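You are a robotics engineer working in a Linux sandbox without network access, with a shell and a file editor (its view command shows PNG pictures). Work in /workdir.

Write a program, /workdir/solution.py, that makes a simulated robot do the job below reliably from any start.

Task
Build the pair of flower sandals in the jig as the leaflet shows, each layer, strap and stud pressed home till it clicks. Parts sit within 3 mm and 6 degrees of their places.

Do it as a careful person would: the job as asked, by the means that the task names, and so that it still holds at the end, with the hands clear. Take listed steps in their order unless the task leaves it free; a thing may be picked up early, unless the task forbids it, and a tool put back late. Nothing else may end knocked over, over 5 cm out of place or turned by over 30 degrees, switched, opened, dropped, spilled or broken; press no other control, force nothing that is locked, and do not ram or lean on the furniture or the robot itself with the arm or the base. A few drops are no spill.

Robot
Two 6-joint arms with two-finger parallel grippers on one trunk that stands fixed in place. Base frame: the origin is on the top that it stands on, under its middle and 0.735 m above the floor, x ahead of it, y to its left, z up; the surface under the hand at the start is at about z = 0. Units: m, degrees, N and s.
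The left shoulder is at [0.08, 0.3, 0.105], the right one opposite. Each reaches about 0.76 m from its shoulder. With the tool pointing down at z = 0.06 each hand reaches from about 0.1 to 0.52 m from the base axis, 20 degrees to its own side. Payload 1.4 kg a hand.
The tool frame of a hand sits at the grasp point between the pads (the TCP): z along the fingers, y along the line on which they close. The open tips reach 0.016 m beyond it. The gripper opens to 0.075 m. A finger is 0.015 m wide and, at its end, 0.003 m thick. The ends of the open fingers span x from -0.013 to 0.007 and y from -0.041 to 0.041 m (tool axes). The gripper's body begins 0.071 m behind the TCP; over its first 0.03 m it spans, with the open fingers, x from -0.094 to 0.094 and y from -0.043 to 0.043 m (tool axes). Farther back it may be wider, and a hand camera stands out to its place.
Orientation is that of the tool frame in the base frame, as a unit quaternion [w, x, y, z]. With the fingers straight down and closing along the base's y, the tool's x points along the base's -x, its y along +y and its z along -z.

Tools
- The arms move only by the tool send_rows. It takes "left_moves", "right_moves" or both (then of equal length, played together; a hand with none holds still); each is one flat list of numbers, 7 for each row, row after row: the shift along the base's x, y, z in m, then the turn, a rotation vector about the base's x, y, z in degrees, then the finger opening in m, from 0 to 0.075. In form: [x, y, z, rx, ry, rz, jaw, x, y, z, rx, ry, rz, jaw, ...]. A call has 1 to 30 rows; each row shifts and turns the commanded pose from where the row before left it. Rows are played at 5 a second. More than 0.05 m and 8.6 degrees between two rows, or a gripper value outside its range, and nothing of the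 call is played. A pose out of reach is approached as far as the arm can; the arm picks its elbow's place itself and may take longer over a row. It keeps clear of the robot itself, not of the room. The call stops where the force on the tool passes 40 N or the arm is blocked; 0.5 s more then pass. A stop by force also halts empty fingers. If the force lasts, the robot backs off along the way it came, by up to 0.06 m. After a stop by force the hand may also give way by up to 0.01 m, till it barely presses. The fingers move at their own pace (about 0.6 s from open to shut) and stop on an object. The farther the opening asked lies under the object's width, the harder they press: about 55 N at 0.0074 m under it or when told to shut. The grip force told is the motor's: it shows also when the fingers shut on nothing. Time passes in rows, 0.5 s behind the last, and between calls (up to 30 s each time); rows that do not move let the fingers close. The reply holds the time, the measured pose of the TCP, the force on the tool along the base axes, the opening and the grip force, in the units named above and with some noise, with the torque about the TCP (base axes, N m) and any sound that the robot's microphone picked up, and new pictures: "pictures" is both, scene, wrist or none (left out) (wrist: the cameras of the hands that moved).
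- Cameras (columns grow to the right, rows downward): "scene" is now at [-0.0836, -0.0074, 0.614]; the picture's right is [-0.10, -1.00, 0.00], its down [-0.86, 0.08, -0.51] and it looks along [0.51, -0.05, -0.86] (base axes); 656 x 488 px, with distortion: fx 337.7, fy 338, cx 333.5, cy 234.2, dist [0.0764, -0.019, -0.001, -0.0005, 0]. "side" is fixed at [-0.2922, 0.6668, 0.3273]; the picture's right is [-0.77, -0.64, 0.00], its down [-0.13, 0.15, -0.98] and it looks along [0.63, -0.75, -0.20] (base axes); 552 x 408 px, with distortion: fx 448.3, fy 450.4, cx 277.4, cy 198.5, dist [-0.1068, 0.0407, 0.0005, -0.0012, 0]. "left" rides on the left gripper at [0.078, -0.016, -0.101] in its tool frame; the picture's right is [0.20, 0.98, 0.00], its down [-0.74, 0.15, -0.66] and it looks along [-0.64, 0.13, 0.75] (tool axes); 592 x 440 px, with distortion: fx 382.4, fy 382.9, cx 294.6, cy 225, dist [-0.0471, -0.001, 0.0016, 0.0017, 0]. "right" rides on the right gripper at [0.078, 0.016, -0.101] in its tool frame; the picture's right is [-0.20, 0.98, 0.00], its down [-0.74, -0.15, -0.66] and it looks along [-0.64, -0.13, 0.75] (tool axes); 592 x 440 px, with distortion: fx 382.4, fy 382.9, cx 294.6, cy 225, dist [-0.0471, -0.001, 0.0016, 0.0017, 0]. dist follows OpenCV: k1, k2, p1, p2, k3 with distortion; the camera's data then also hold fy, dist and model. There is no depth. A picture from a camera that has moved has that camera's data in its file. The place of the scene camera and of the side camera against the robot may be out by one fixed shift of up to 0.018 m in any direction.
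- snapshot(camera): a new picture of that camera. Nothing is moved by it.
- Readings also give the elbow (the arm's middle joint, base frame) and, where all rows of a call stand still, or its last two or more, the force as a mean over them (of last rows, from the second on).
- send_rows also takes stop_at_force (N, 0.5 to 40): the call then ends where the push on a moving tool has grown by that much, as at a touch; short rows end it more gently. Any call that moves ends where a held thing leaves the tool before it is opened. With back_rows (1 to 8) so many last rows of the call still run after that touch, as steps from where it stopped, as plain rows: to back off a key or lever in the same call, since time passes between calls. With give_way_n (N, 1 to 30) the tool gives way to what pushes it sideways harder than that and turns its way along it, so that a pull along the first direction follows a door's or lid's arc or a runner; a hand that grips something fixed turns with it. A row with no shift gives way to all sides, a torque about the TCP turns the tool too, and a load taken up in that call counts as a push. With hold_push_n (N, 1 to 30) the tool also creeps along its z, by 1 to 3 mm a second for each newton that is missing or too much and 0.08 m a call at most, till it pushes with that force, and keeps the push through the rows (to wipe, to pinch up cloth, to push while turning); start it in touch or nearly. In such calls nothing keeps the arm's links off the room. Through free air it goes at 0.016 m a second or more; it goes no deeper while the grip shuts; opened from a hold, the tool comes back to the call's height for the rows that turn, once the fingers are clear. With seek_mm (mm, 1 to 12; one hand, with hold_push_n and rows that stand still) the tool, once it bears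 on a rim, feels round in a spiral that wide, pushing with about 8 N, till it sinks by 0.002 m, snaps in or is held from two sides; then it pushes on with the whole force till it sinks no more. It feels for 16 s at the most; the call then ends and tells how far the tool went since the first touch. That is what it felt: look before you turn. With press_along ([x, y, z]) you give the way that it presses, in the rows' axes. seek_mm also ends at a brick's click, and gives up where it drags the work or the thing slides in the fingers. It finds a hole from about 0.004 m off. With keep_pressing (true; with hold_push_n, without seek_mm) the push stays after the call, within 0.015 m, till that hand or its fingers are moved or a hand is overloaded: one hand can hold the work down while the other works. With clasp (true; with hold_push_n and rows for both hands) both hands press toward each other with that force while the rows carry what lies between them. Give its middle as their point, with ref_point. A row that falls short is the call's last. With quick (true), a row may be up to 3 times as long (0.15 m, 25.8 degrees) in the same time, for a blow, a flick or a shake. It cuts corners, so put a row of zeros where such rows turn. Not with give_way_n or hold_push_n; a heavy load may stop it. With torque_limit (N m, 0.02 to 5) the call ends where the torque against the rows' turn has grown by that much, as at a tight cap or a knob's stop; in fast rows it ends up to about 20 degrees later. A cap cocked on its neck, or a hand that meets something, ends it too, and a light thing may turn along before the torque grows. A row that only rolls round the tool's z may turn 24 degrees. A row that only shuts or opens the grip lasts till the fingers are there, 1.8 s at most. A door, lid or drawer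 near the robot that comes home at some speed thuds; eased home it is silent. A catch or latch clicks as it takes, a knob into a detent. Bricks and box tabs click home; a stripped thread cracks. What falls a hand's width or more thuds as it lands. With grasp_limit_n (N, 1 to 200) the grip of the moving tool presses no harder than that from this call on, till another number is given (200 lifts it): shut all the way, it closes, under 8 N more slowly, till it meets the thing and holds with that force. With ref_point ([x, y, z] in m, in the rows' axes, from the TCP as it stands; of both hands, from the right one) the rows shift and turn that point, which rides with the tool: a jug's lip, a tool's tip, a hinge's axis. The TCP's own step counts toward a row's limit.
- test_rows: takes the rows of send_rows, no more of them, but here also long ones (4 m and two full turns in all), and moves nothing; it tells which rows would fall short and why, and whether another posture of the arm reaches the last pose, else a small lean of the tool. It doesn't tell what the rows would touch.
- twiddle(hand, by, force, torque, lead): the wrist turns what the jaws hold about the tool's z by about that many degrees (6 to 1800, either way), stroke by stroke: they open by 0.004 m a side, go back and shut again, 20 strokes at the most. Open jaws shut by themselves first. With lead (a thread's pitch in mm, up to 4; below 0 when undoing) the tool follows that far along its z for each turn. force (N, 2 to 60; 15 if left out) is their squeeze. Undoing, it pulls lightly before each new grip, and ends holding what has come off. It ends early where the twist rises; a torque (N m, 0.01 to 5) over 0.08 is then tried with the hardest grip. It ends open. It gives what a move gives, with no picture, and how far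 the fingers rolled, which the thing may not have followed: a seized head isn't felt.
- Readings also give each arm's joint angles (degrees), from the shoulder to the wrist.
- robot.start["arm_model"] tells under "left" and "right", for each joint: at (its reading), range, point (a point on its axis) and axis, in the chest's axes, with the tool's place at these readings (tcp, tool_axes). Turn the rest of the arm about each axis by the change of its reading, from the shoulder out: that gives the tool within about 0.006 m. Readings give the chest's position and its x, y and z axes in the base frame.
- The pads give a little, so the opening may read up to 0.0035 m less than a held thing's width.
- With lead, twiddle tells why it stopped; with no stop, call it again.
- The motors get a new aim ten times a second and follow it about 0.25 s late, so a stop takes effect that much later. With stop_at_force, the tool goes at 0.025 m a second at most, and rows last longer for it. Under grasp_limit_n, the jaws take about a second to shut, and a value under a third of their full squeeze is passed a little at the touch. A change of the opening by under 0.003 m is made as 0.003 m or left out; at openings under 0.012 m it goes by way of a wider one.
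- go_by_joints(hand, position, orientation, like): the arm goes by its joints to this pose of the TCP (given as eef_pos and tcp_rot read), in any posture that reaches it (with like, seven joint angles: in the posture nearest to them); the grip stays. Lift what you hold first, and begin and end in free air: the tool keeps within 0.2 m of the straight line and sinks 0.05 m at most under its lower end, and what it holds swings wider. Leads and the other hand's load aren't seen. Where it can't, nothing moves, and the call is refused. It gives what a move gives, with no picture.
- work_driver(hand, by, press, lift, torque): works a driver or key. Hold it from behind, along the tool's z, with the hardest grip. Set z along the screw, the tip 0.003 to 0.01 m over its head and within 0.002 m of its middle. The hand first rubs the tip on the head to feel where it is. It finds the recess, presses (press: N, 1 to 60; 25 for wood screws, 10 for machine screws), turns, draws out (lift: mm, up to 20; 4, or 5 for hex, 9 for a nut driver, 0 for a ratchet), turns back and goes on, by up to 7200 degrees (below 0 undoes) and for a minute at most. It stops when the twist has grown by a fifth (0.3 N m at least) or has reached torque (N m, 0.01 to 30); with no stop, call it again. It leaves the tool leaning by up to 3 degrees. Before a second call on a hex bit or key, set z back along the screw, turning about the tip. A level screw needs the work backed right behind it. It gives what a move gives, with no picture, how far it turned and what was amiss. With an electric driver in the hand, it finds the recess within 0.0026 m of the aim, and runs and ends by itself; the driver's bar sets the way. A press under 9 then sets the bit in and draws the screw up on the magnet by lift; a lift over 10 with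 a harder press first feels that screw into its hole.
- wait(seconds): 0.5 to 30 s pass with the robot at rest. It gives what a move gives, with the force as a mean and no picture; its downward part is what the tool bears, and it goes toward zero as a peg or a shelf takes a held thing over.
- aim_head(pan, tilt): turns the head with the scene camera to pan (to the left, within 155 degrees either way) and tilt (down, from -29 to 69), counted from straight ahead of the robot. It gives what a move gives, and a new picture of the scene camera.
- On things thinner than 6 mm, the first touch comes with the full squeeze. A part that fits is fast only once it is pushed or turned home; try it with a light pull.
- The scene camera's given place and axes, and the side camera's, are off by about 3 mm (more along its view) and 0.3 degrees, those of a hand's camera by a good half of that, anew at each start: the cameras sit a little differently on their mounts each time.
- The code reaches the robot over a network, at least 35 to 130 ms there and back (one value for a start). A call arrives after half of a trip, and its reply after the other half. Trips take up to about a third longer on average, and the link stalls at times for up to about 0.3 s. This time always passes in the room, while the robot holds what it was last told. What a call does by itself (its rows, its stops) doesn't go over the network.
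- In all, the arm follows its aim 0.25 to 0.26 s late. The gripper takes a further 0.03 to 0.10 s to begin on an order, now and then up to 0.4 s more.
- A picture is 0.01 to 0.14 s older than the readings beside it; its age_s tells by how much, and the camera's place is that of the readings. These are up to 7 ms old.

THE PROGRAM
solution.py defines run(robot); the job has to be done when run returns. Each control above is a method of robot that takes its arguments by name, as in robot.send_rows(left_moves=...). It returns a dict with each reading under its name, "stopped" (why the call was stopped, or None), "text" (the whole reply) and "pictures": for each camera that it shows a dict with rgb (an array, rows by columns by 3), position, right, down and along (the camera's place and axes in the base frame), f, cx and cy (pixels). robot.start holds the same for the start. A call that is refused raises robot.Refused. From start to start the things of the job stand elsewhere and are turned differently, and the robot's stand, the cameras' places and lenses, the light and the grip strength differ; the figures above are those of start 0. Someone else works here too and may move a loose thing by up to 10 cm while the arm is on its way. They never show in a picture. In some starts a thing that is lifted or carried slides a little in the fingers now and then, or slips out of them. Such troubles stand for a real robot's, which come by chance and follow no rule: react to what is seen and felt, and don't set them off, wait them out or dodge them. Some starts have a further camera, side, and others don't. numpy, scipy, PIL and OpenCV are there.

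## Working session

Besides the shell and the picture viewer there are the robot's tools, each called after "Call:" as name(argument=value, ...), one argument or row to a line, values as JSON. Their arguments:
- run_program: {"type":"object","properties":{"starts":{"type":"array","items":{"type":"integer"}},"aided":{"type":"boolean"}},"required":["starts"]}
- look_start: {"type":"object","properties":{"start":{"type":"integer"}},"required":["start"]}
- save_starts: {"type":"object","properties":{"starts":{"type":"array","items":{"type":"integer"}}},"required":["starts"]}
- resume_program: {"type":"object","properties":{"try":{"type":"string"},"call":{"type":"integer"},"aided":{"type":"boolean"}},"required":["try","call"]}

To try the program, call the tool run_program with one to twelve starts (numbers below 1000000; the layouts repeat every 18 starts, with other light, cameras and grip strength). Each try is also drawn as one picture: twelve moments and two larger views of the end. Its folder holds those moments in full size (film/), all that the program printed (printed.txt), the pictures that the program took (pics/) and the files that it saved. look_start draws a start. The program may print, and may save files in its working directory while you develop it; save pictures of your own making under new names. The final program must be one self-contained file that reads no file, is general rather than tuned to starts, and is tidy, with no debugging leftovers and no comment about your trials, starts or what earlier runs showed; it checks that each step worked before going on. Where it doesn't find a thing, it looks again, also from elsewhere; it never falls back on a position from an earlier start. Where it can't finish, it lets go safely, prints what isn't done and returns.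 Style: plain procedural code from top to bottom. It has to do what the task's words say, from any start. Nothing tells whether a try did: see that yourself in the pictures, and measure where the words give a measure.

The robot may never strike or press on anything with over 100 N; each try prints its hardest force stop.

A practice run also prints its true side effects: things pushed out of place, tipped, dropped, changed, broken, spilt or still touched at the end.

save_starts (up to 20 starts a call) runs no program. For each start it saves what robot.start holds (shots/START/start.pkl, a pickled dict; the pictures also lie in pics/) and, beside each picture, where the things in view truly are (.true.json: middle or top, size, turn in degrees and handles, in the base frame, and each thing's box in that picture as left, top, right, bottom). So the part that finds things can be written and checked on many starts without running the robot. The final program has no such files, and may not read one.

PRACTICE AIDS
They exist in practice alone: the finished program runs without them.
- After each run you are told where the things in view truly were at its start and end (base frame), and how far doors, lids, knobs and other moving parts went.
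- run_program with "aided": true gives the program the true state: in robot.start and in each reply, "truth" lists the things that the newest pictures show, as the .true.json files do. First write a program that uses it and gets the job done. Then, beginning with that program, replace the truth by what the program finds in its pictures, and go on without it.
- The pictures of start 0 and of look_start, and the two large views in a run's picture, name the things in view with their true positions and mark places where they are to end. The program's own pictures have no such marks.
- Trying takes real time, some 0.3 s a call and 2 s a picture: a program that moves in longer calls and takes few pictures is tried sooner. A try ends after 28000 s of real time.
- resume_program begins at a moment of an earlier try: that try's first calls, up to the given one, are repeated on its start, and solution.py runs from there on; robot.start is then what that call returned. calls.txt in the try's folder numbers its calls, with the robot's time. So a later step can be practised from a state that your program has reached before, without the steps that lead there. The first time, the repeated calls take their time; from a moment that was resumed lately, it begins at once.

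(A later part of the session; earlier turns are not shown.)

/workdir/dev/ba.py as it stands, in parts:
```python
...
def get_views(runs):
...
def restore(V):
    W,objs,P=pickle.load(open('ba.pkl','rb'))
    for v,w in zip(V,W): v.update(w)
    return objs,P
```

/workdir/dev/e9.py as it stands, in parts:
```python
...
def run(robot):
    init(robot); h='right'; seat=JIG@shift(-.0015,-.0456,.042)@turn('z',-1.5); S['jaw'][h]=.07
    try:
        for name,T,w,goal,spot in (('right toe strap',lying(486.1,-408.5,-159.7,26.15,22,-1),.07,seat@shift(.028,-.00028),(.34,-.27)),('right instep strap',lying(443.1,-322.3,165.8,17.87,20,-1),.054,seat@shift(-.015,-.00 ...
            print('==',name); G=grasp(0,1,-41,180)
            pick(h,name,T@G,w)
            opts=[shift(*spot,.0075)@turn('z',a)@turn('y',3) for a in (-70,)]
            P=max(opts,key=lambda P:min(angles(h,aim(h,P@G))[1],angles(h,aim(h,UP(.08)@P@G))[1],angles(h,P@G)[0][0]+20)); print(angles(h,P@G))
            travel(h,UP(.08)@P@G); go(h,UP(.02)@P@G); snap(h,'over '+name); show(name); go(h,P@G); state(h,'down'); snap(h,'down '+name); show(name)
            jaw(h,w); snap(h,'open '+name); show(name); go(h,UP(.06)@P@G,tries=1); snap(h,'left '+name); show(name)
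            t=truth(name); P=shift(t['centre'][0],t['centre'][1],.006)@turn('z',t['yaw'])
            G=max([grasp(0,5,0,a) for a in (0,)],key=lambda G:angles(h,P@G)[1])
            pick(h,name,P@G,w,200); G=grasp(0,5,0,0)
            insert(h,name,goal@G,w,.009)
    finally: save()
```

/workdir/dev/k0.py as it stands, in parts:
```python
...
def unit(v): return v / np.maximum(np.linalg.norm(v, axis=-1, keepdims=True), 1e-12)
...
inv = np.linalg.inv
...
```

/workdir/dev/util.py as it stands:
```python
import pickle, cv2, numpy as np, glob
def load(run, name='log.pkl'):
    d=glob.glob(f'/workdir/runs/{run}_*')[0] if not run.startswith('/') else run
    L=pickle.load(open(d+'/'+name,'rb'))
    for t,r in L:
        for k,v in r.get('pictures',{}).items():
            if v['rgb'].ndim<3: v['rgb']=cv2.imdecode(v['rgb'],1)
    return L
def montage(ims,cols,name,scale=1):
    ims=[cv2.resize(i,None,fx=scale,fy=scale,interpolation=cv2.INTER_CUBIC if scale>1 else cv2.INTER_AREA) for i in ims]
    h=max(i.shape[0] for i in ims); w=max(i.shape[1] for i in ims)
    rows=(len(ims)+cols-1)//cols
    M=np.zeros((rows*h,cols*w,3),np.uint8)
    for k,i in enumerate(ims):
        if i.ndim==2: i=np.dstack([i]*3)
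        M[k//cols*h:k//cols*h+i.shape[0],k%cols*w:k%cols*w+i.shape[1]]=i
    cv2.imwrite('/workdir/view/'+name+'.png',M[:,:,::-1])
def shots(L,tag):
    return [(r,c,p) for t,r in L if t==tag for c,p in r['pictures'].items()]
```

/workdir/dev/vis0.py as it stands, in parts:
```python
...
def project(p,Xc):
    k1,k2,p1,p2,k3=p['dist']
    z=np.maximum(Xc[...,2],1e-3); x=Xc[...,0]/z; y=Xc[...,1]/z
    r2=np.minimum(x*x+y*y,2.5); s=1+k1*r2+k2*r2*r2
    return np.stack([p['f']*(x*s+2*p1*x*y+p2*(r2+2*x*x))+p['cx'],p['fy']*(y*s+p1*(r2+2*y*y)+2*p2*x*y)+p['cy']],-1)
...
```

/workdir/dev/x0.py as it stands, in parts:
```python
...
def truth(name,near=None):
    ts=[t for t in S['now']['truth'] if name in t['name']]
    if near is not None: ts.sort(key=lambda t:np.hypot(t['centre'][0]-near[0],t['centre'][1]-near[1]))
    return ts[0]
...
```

Call:
resume_program(
  try="006_start0",
  call=125,
  aided=true,
)

```text
start 0: the program ran to its end; ended at 295 s after 118 calls; force stops 0; side effects: none; picture: runs/012_start0/film.png
truly, at the start (base frame, m): left tread sole middle [0.18, 0.13, 0.007], turned -180.0 degrees; heel cushion middle [0.146, -0.003, 0.007], turned -145.0 degrees; strap flower middle [0.577, 0.236, 0.003], turned 67.0 degrees; right tread sole middle [0.204, -0.21, 0.007], turned -7.0 degrees; heel cushion middle [0.357, 0.096, 0.007], turned 61.0 degrees; strap flower middle [0.405, 0.212, 0.003], turned 99.0 degrees; left midsole middle [0.465, 0.13, 0.009], turned 0.0 degrees; left footbed middle [0.235, 0.268, 0.016], turned -19.0 degrees; left toe strap middle [0.373, 0.307, 0.011], turned 91.0 degrees; left instep strap middle [0.518, 0.215, 0.011], turned -86.0 degrees; flower stud middle [0.45, 0.035, 0.006], turned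 -87.0 degrees; right midsole middle [0.43, -0.213, 0.009], turned 5.0 degrees; right footbed middle [0.234, -0.342, 0.016], turned -11.0 degrees; right toe strap middle [0.468, -0.413, 0.011], turned 120.0 degrees; right instep strap middle [0.426, -0.317, 0.011], turned 80.0 degrees; flower stud middle [0.435, -0.089, 0.006], turned 95.0 degrees
truly, at the end (base frame, m): left tread sole middle [0.18, 0.13, 0.007], turned -180.0 degrees; heel cushion middle [0.255, -0.085, 0.036], turned -176.0 degrees; strap flower middle [0.577, 0.236, 0.003], turned 67.0 degrees; right tread sole middle [0.304, -0.087, 0.021], turned -1.0 degrees; heel cushion middle [0.357, 0.096, 0.007], turned 61.0 degrees; strap flower middle [0.405, 0.212, 0.003], turned 99.0 degrees; left midsole middle [0.465, 0.13, 0.009], turned 0.0 degrees; left footbed middle [0.235, 0.268, 0.016], turned -19.0 degrees; left toe strap middle [0.373, 0.307, 0.011], turned 91.0 degrees; left instep strap middle [0.518, 0.215, 0.011], turned -86.0 degrees; flower stud middle [0.45, 0.035, 0.006], turned -87.0 degrees; right midsole middle [0.304, -0.087, 0.031], turned -1.0 degrees; right footbed middle [0.304, -0.086, 0.039], turned -2.0 degrees; right toe strap middle [0.337, -0.226, 0.016], turned -92.0 degrees; right instep strap middle [0.294, -0.114, 0.052], turned 15.0 degrees; flower stud middle [0.435, -0.089, 0.006], turned 95.0 degrees
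03 m and 6.0 degrees)']
[-0.  -0.2  0.5 -0.1  0.1  0.1]
  truth right toe strap [0.327, -0.24, 0.011] -160.0 91 [-0.007, 0.03]
goal z 62.5
touch p [333.  -86.9  57.8] F [-3.6, -2.1, 0.7] w 0.0 40.3
  truth right toe strap [0.327, -0.24, 0.011] -160.0 91 [-0.007, 0.03]
push 8 p [332.9 -87.2  57.1] F [0.2, -0.3, 8.8] w 0.0 40.0
push 14 p [332.2 -86.5  56.6] F [2.0, 0.6, 14.2] w 0.0 39.8
push 20 p [331.9 -86.6  55.7] F [3.1, -0.8, 20.6] w 0.0 39.7
push 24 p [331.3 -87.   54.6] F [1.4, -3.3, 23.7] w 0.0 39.8
  truth right toe strap [0.327, -0.24, 0.011] -160.0 91 [-0.007, 0.03]
  truth right toe strap [0.327, -0.24, 0.011] -160.0 91 [-0.007, 0.03]
== right instep strap
[-1.   0.6  0.  -0.6 -0.  -0.5]
shut p [ 433.  -317.6   21. ] F [-4.0, 1.0, 30.2] w 0.0376 36.8
  truth right instep strap [0.42, -0.318, 0.037] 68.0 89 [0.019, 0.055]
(array([ 36.3,  18.8, 124.1,  49.5,  36.2, -69.6]), np.float64(38.47055085339903))
  truth right instep strap [0.342, -0.276, 0.048] 109.0 2 [0.025, 0.071]
down p [ 338.8 -267.8   29.9] F [-1.6, 1.8, 27.6] w 0.0376 37.1
  truth right instep strap [0.345, -0.283, 0.045] 110.0 4 [0.021, 0.069]
  truth right instep strap [0.328, -0.329, 0.011] 112.0 91 [-0.007, 0.028]
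  truth right instep strap [0.328, -0.329, 0.011] 113.0 91 [-0.007, 0.028]
[-0.3  0.  -0.2 -0.1 -0.  -0.2]
shut p [ 327.4 -327.    26.8] F [-0.7, 0.1, 1.9] w 0.0079 54.9
  truth right instep strap [0.342, -0.318, 0.051] 132.0 92 [0.031, 0.071]
[ 0.1  0.2  0.1 -0.1  0.  -0. ]
  truth right instep strap [0.291, -0.107, 0.057] 16.0 92 [0.037, 0.076]
goal z 62.5
    108 move ["stopped in row 4 (right hand): the force on the tool changed by as much as was asked; the commanded pose now lies on the row's line, as far along as the tool got"]
touch p [289.5 -88.9  69.6] F [-2.0, -1.1, -0.3] w 0.0077 55.2
  truth right instep strap [0.291, -0.107, 0.055] 15.0 91 [0.035, 0.075]
    110 move ['the right tool went since the first touch: [0.0004, -0.0005, 0.0005]']
seek p [291.2 -90.8  68.7] F [-1.8, -0.2, 9.4] w 0.0075 54.9
  truth right instep strap [0.29, -0.108, 0.055] 13.0 91 [0.035, 0.075]
push 8 p [291.4 -91.   68.7] F [0.0, 0.4, 8.6] w 0.0075 54.9
push 14 p [290.6 -92.8  67.9] F [-1.1, 0.7, 14.6] w 0.007 55.3
push 20 p [290.2 -92.9  67.6] F [-0.6, -0.7, 19.8] w 0.007 55.0
push 24 p [289.4 -93.7  66.7] F [0.7, 0.0, 23.8] w 0.007 54.9
  truth right instep strap [0.291, -0.111, 0.055] 22.0 92 [0.034, 0.075]
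  truth right instep strap [0.294, -0.114, 0.052] 15.0 87 [0.034, 0.07]
```

```bash
cd /workdir; cut -c1-200 runs/012_start0/printed.txt | head -30
```

```text
== right toe strap
[-0.2 -0.4  0.6  0.3 -0.  -0.1]
shut p [ 475.2 -411.5   21.4] F [-0.1, -0.6, 1.9] w 0.0543 33.0
  truth right toe strap [0.468, -0.414, 0.05] 111.0 90 [0.031, 0.068]
(array([ 36.3,  18.8, 124.1,  49.5,  36.2, -69.6]), np.float64(38.47055085339903))
  truth right toe strap [0.34, -0.27, 0.047] 108.0 3 [0.022, 0.073]
down p [ 336.7 -261.4   23. ] F [-7.6, 1.0, 25.2] w 0.0542 33.4
  truth right toe strap [0.339, -0.271, 0.033] 108.0 3 [0.008, 0.058]
  truth right toe strap [0.327, -0.24, 0.011] -160.0 91 [-0.007, 0.03]
  truth right toe strap [0.327, -0.24, 0.011] -160.0 91 [-0.007, 0.03]
out of reach [ 11.2 -13.5 121.5  67.6  -1.7 174.3]
    30 move ['right hand out of reach, approached as far as the arm can: row 1 (row 1: joint 6 at its end (1 is at the shoulder); short by 0.002 m and 3.0 degrees)']
    31 move ['right hand out of reach, approached as far as the arm can: row 1 (row 1: joint 6 at its end (1 is at the shoulder); short by 0.002 m and 6.0 degrees)']
    32 move ['right hand out of reach, approached as far as the arm can: row 1 (row 1: joint 6 at its end (1 is at the shoulder); short by 0.002 m and 6.0 degrees)']
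    33 move ['right hand out of reach, approached as far as the arm can: row 1 (row 1: joint 6 at its end (1 is at the shoulder); short by 0.003 m and 6.0 degrees)']
    35 move ['right hand out of reach, approached as far as the arm can: row 1 (row 1: joint 6 at its end (1 is at the shoulder); short by 0.005 m and 6.0 degrees)']
    36 move ['right hand out of reach, approached as far as the arm can: row 1 (row 1: joint 6 at its end (1 is at the shoulder); short by 0.005 m and 6.0 degrees)']
    37 move ['right hand out of reach, approached as far as the arm can: row 1 (row 1: joint 6 at its end (1 is at the shoulder); short by 0.005 m and 6.0 degrees)']
[-12.1 -26.8 -49.4  -4.3  -6.6 -59.9]
shut p [ 305.4 -218.6   75.6] F [1.1, -0.5, 0.0] w 0.0 40.1
    41 move ['right hand out of reach, approached as far as the arm can: row 1 (row 1: joint 6 at its end (1 is at the shoulder); short by 0.002 m and 6.0 degrees)']
  truth right toe strap [0.327, -0.24, 0.011] -160.0 91 [-0.007, 0.03]
    43 move ['right hand out of reach, approached as far as the arm can: row 1 (row 1: joint 6 at its end (1 is at the shoulder); short by 0.003 m and 6.0 degrees)']
[-0.  -0.2  0.5 -0.1  0.1  0.1]
  truth right toe strap [0.327, -0.24, 0.011] -160.0 91 [-0.007, 0.03]
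goal z 62.5
touch p [333.  -86.9  57.8] F [-3.6, -2.1, 0.7] w 0.0 40.3
  truth right toe strap [0.327, -0.24, 0.011] -160.0 91 [-0.007, 0.03]
push 8 p [332.9 -87.2  57.1] F [0.2, -0.3, 8.8] w 0.0 40.0
push 14 p [332.2 -86.5  56.6] F [2.0, 0.6, 14.2] w 0.0 39.8
```

```bash
cd /workdir/dev; sed -i 's/(.34,-.27)/(.36,-.385)/g' e9.py; python3 - <<'E'
s=open('e9.py').read()
s=s.replace("            t=truth(name); P=","            if truth(name)['tilt']>20: return\n            t=truth(name); P=")
open('e9.py','w').write(s)
E
cat k0.py x0.py e9.py > ../solution.py
```

```text
(no output)
```

Call:
resume_program(
  try="006_start0",
  call=125,
  aided=true,
)

```text
start 0: the program ran to its end; ended at 299 s after 110 calls; force stops 0; side effects: none; picture: runs/013_start0/film.png
truly, at the start (base frame, m): left tread sole middle [0.18, 0.13, 0.007], turned -180.0 degrees; heel cushion middle [0.146, -0.003, 0.007], turned -145.0 degrees; strap flower middle [0.577, 0.236, 0.003], turned 67.0 degrees; right tread sole middle [0.204, -0.21, 0.007], turned -7.0 degrees; heel cushion middle [0.357, 0.096, 0.007], turned 61.0 degrees; strap flower middle [0.405, 0.212, 0.003], turned 99.0 degrees; left midsole middle [0.465, 0.13, 0.009], turned 0.0 degrees; left footbed middle [0.235, 0.268, 0.016], turned -19.0 degrees; left toe strap middle [0.373, 0.307, 0.011], turned 91.0 degrees; left instep strap middle [0.518, 0.215, 0.011], turned -86.0 degrees; flower stud middle [0.45, 0.035, 0.006], turned -87.0 degrees; right midsole middle [0.43, -0.213, 0.009], turned 5.0 degrees; right footbed middle [0.234, -0.342, 0.016], turned -11.0 degrees; right toe strap middle [0.468, -0.413, 0.011], turned 120.0 degrees; right instep strap middle [0.426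, -0.317, 0.011], turned 80.0 degrees; flower stud middle [0.435, -0.089, 0.006], turned 95.0 degrees
truly, at the end (base frame, m): left tread sole middle [0.18, 0.13, 0.007], turned -180.0 degrees; heel cushion middle [0.255, -0.085, 0.036], turned -175.0 degrees; strap flower middle [0.577, 0.236, 0.003], turned 67.0 degrees; right tread sole middle [0.304, -0.086, 0.021], turned -1.0 degrees; heel cushion middle [0.357, 0.096, 0.007], turned 61.0 degrees; strap flower middle [0.405, 0.212, 0.003], turned 99.0 degrees; left midsole middle [0.465, 0.13, 0.009], turned 0.0 degrees; left footbed middle [0.235, 0.268, 0.016], turned -19.0 degrees; left toe strap middle [0.373, 0.307, 0.011], turned 91.0 degrees; left instep strap middle [0.518, 0.215, 0.011], turned -86.0 degrees; flower stud middle [0.45, 0.035, 0.006], turned -87.0 degrees; right midsole middle [0.304, -0.086, 0.031], turned -1.0 degrees; right footbed middle [0.304, -0.086, 0.039], turned -2.0 degrees; right toe strap middle [0.331, -0.087, 0.06], turned -2.0 degrees; right instep strap middle [0.288, -0.088, 0.059], turned -2.0 degrees; flower stud middle [0.435, -0.089, 0.006], turned 95.0 degrees
t hand): the force on the tool changed by as much as was asked; the commanded pose now lies on the row's line, as far along as the tool got"]
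touch p [334.  -86.9  67.4] F [0.8, -0.3, 3.0] w 0.0508 51.5
  truth right toe strap [0.33, -0.086, 0.062] -2.0 5 [0.037, 0.087]
    51 move ['the right tool went since the first touch: [0.0002, 0.0004, -0.0004]']
seek p [334.3 -85.9  65.5] F [2.5, 0.3, 9.2] w 0.0508 51.4
  truth right toe strap [0.33, -0.086, 0.061] -1.0 3 [0.036, 0.085]
push 8 p [334.1 -85.8  65.3] F [0.8, -1.5, 10.0] w 0.0508 51.5
    53 move ['heard: snap']
push 14 p [334.  -85.9  63.8] F [1.0, -2.0, 15.2] w 0.0508 51.2
  truth right toe strap [0.331, -0.086, 0.06] -2.0 0 [0.036, 0.084]
  truth right toe strap [0.331, -0.086, 0.06] -1.0 0 [0.036, 0.084]
== right instep strap
[ 0.6 -0.1  0.3 -0.  -0.1  0.1]
shut p [ 432.9 -317.    20.4] F [-0.5, 0.1, 3.1] w 0.0378 32.4
  truth right instep strap [0.423, -0.317, 0.049] 74.0 89 [0.031, 0.067]
(array([ 12.2,   8.7, 137.1,  28.2,  37.6, -99.9]), np.float64(18.106143078804436))
  truth right instep strap [0.36, -0.383, 0.046] 109.0 3 [0.022, 0.07]
down p [ 356.5 -375.    19.4] F [-0.9, 0.0, 0.5] w 0.0378 32.8
  truth right instep strap [0.36, -0.383, 0.026] 109.0 3 [0.003, 0.05]
  truth right instep strap [0.357, -0.383, 0.023] 111.0 0 [0.0, 0.046]
  truth right instep strap [0.357, -0.383, 0.023] 111.0 0 [0.0, 0.046]
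[-0.1  0.2  0.2 -0.2  0.1 -0. ]
shut p [ 356.4 -381.8   26. ] F [0.2, -0.3, 0.3] w 0.0365 55.4
  truth right instep strap [0.357, -0.383, 0.063] 111.0 0 [0.04, 0.085]
[-0.  -0.2  0.4 -0.1 -0.1  0.1]
  truth right instep strap [0.288, -0.089, 0.064] -2.0 3 [0.041, 0.088]
goal z 62.5
    102 move ["stopped in row 5 (right hand): the force on the tool changed by as much as was asked; the commanded pose now lies on the row's line, as far along as the tool got"]
touch p [290.7 -88.1  67.1] F [-0.8, -0.6, 1.8] w 0.036 52.4
  truth right instep strap [0.288, -0.088, 0.06] -2.0 2 [0.037, 0.084]
    104 move ['the right tool went since the first touch: [0.0, -0.0007, -0.0002]']
seek p [290.  -88.9  65.6] F [2.0, -0.5, 10.6] w 0.036 52.7
  truth right instep strap [0.288, -0.089, 0.06] -2.0 2 [0.036, 0.083]
push 8 p [289.8 -88.8  65.6] F [0.8, -2.0, 9.6] w 0.036 53.0
    106 move ['heard: snap']
push 14 p [290.  -88.6  64.4] F [1.2, 0.7, 14.2] w 0.036 51.7
  truth right instep strap [0.288, -0.088, 0.059] -2.0 1 [0.036, 0.082]
  truth right instep strap [0.288, -0.088, 0.059] -2.0 0 [0.036, 0.082]
```

```bash
cd /workdir; cut -c1-200 runs/013_start0/printed.txt | head -30
```

```text
== right toe strap
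[ 0.9 -0.   0.6  0.1 -0.1  0. ]
shut p [ 474.7 -410.3   21.2] F [0.8, -0.1, -0.3] w 0.0543 32.0
  truth right toe strap [0.469, -0.414, 0.052] 118.0 91 [0.033, 0.07]
(array([ 12.2,   8.7, 137.1,  28.2,  37.6, -99.9]), np.float64(18.106143078804436))
  truth right toe strap [0.36, -0.384, 0.046] 108.0 4 [0.022, 0.071]
down p [ 356.3 -375.1   18.9] F [0.8, 0.1, 0.1] w 0.0543 32.6
  truth right toe strap [0.359, -0.384, 0.026] 108.0 4 [0.001, 0.05]
  truth right toe strap [0.358, -0.383, 0.024] 108.0 0 [0.0, 0.048]
  truth right toe strap [0.358, -0.383, 0.024] 108.0 0 [0.0, 0.048]
[ 0.1 -0.9 -0.2 -0.  -0.2  0.1]
shut p [ 358.6 -381.4   26.9] F [0.7, -0.3, 1.5] w 0.0517 54.6
  truth right toe strap [0.358, -0.382, 0.062] 108.0 1 [0.038, 0.086]
[ 0.1 -0.4  0.4  0.1 -0.2 -0. ]
  truth right toe strap [0.329, -0.087, 0.065] -2.0 5 [0.04, 0.091]
goal z 62.5
    49 move ["stopped in row 5 (right hand): the force on the tool changed by as much as was asked; the commanded pose now lies on the row's line, as far along as the tool got"]
touch p [334.  -86.9  67.4] F [0.8, -0.3, 3.0] w 0.0508 51.5
  truth right toe strap [0.33, -0.086, 0.062] -2.0 5 [0.037, 0.087]
    51 move ['the right tool went since the first touch: [0.0002, 0.0004, -0.0004]']
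seek p [334.3 -85.9  65.5] F [2.5, 0.3, 9.2] w 0.0508 51.4
  truth right toe strap [0.33, -0.086, 0.061] -1.0 3 [0.036, 0.085]
push 8 p [334.1 -85.8  65.3] F [0.8, -1.5, 10.0] w 0.0508 51.5
    53 move ['heard: snap']
push 14 p [334.  -85.9  63.8] F [1.0, -2.0, 15.2] w 0.0508 51.2
  truth right toe strap [0.331, -0.086, 0.06] -2.0 0 [0.036, 0.084]
  truth right toe strap [0.331, -0.086, 0.06] -1.0 0 [0.036, 0.084]
== right instep strap
[ 0.6 -0.1  0.3 -0.  -0.1  0.1]
shut p [ 432.9 -317.    20.4] F [-0.5, 0.1, 3.1] w 0.0378 32.4
```

```bash
cd /workdir/dev; python3 - <<'E'
from util import *
ims=[]
for run in ('009','013'):
    L=load(run)
    for name in ('right toe strap','right instep strap'):
        for tag,k in (('held ',1),('held ',0)):
            p=shots(L,tag+name)[k][2]
            ims.append(cv2.resize(p['rgb'][110:290,195:415],None,fx=2.2,fy=2.2,interpolation=cv2.INTER_CUBIC))
    for name in ('right toe strap','right instep strap'):
        for tag,k in (('at ',1),('after ',0)):
            p=shots(L,tag+name)[k][2]
            ims.append(cv2.resize(p['rgb'][90:270,195:415],None,fx=2.2,fy=2.2,interpolation=cv2.INTER_CUBIC))
ims=[ims[i] for i in (0,1,2,3,8,9,10,11,4,5,6,7,12,13,14,15)]
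montage(ims,4,'a',1)
E
```

```text
(no output)
```

View /workdir/view/a.png

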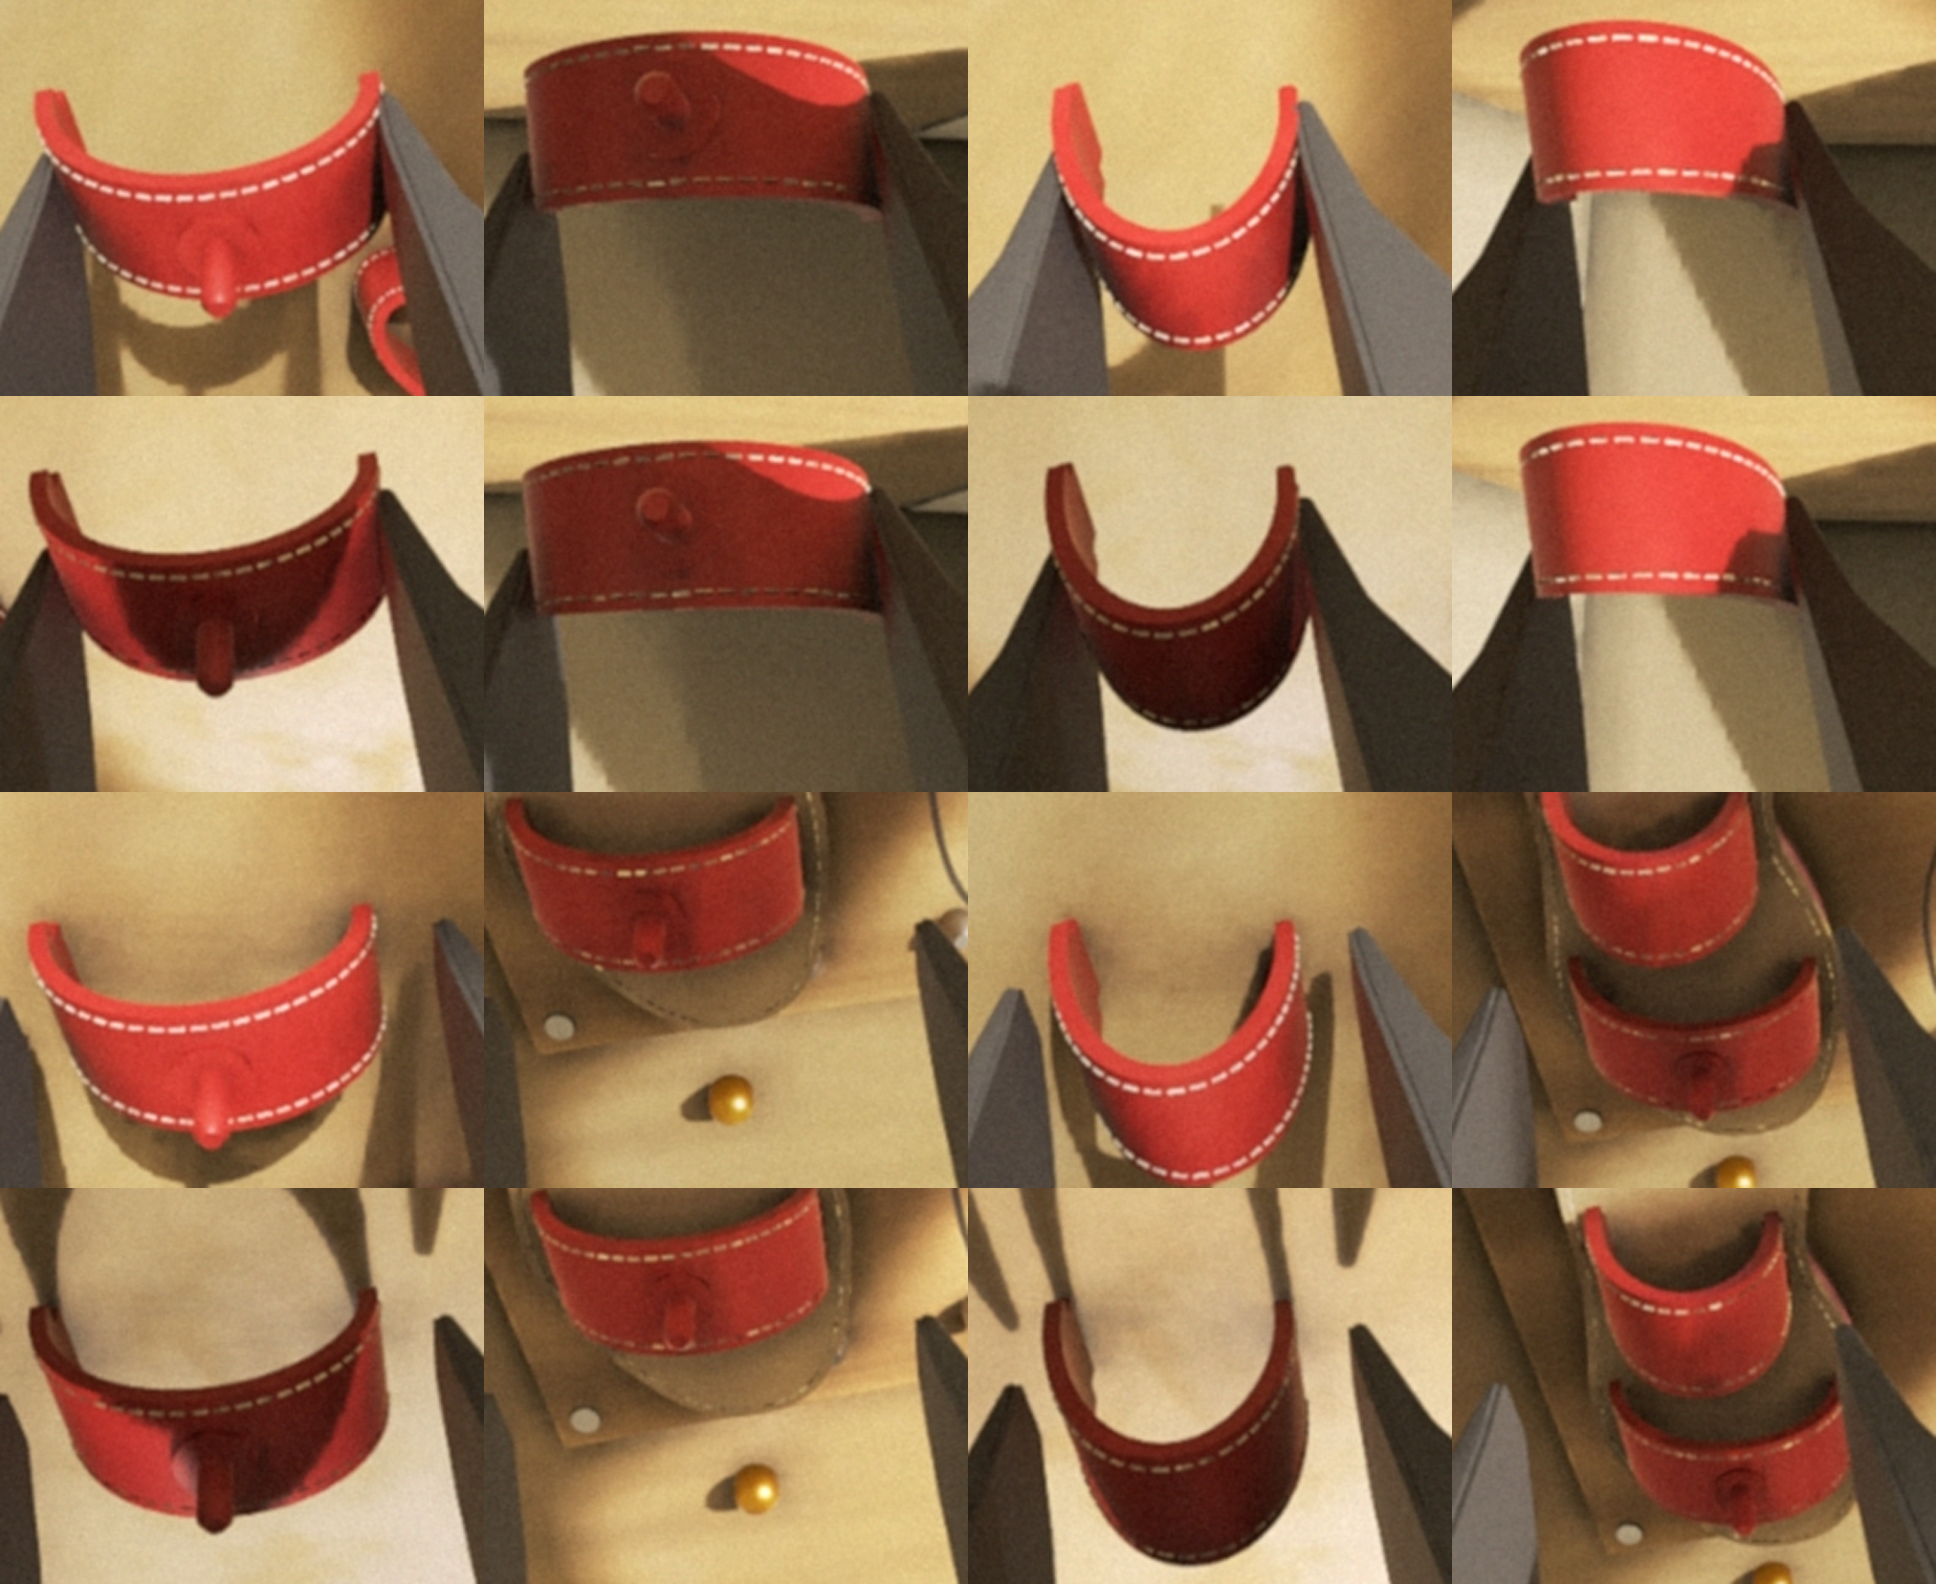

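```bash
cd /workdir/dev; cat > lf.py <<'E'
from ba import *
V,_=get_views(['003','004']); objs,P=restore(V)
foot=np.array([.3049+.240,-.0403,0]); up=unit(np.array([1,0,2.])); right=np.array([0,-1.,0])
res=.00015; a=np.arange(.085,.19,res); b=np.arange(.10,0,-res)
G=foot+a[None,:,None]*right+b[:,None,None]*up
sc=[]
for v in V:
    X=app(inv(v['T']),G[::12,::12].reshape(-1,3)); u=project(v['p'],X); q=np.clip(u.round().astype(int),0,[591,439])
    ok=(X[:,2]>.05)&(v['mask'][q[:,1],q[:,0]]>3); sc.append(ok.mean()**3*(ok/np.maximum(X[:,2],.05)**2*np.abs(unit(X)@(v['T'][:3,:3].T@np.cross(up,right)))).mean())
ims=[]
for i in np.argsort(sc)[::-1][:6]:
    v=V[i]; X=app(inv(v['T']),G.reshape(-1,3)); u=project(v['p'],X).reshape(G.shape[:2]+(2,)).astype(np.float32)
    im=cv2.remap(v['p']['rgb'],u[...,0],u[...,1],cv2.INTER_CUBIC); ims.append(np.clip(im*(250/np.percentile(im,97)),0,255).astype(np.uint8))
montage(ims,3,'b',0.85)
E
python3 lf.py
```

```text
(no output)
```

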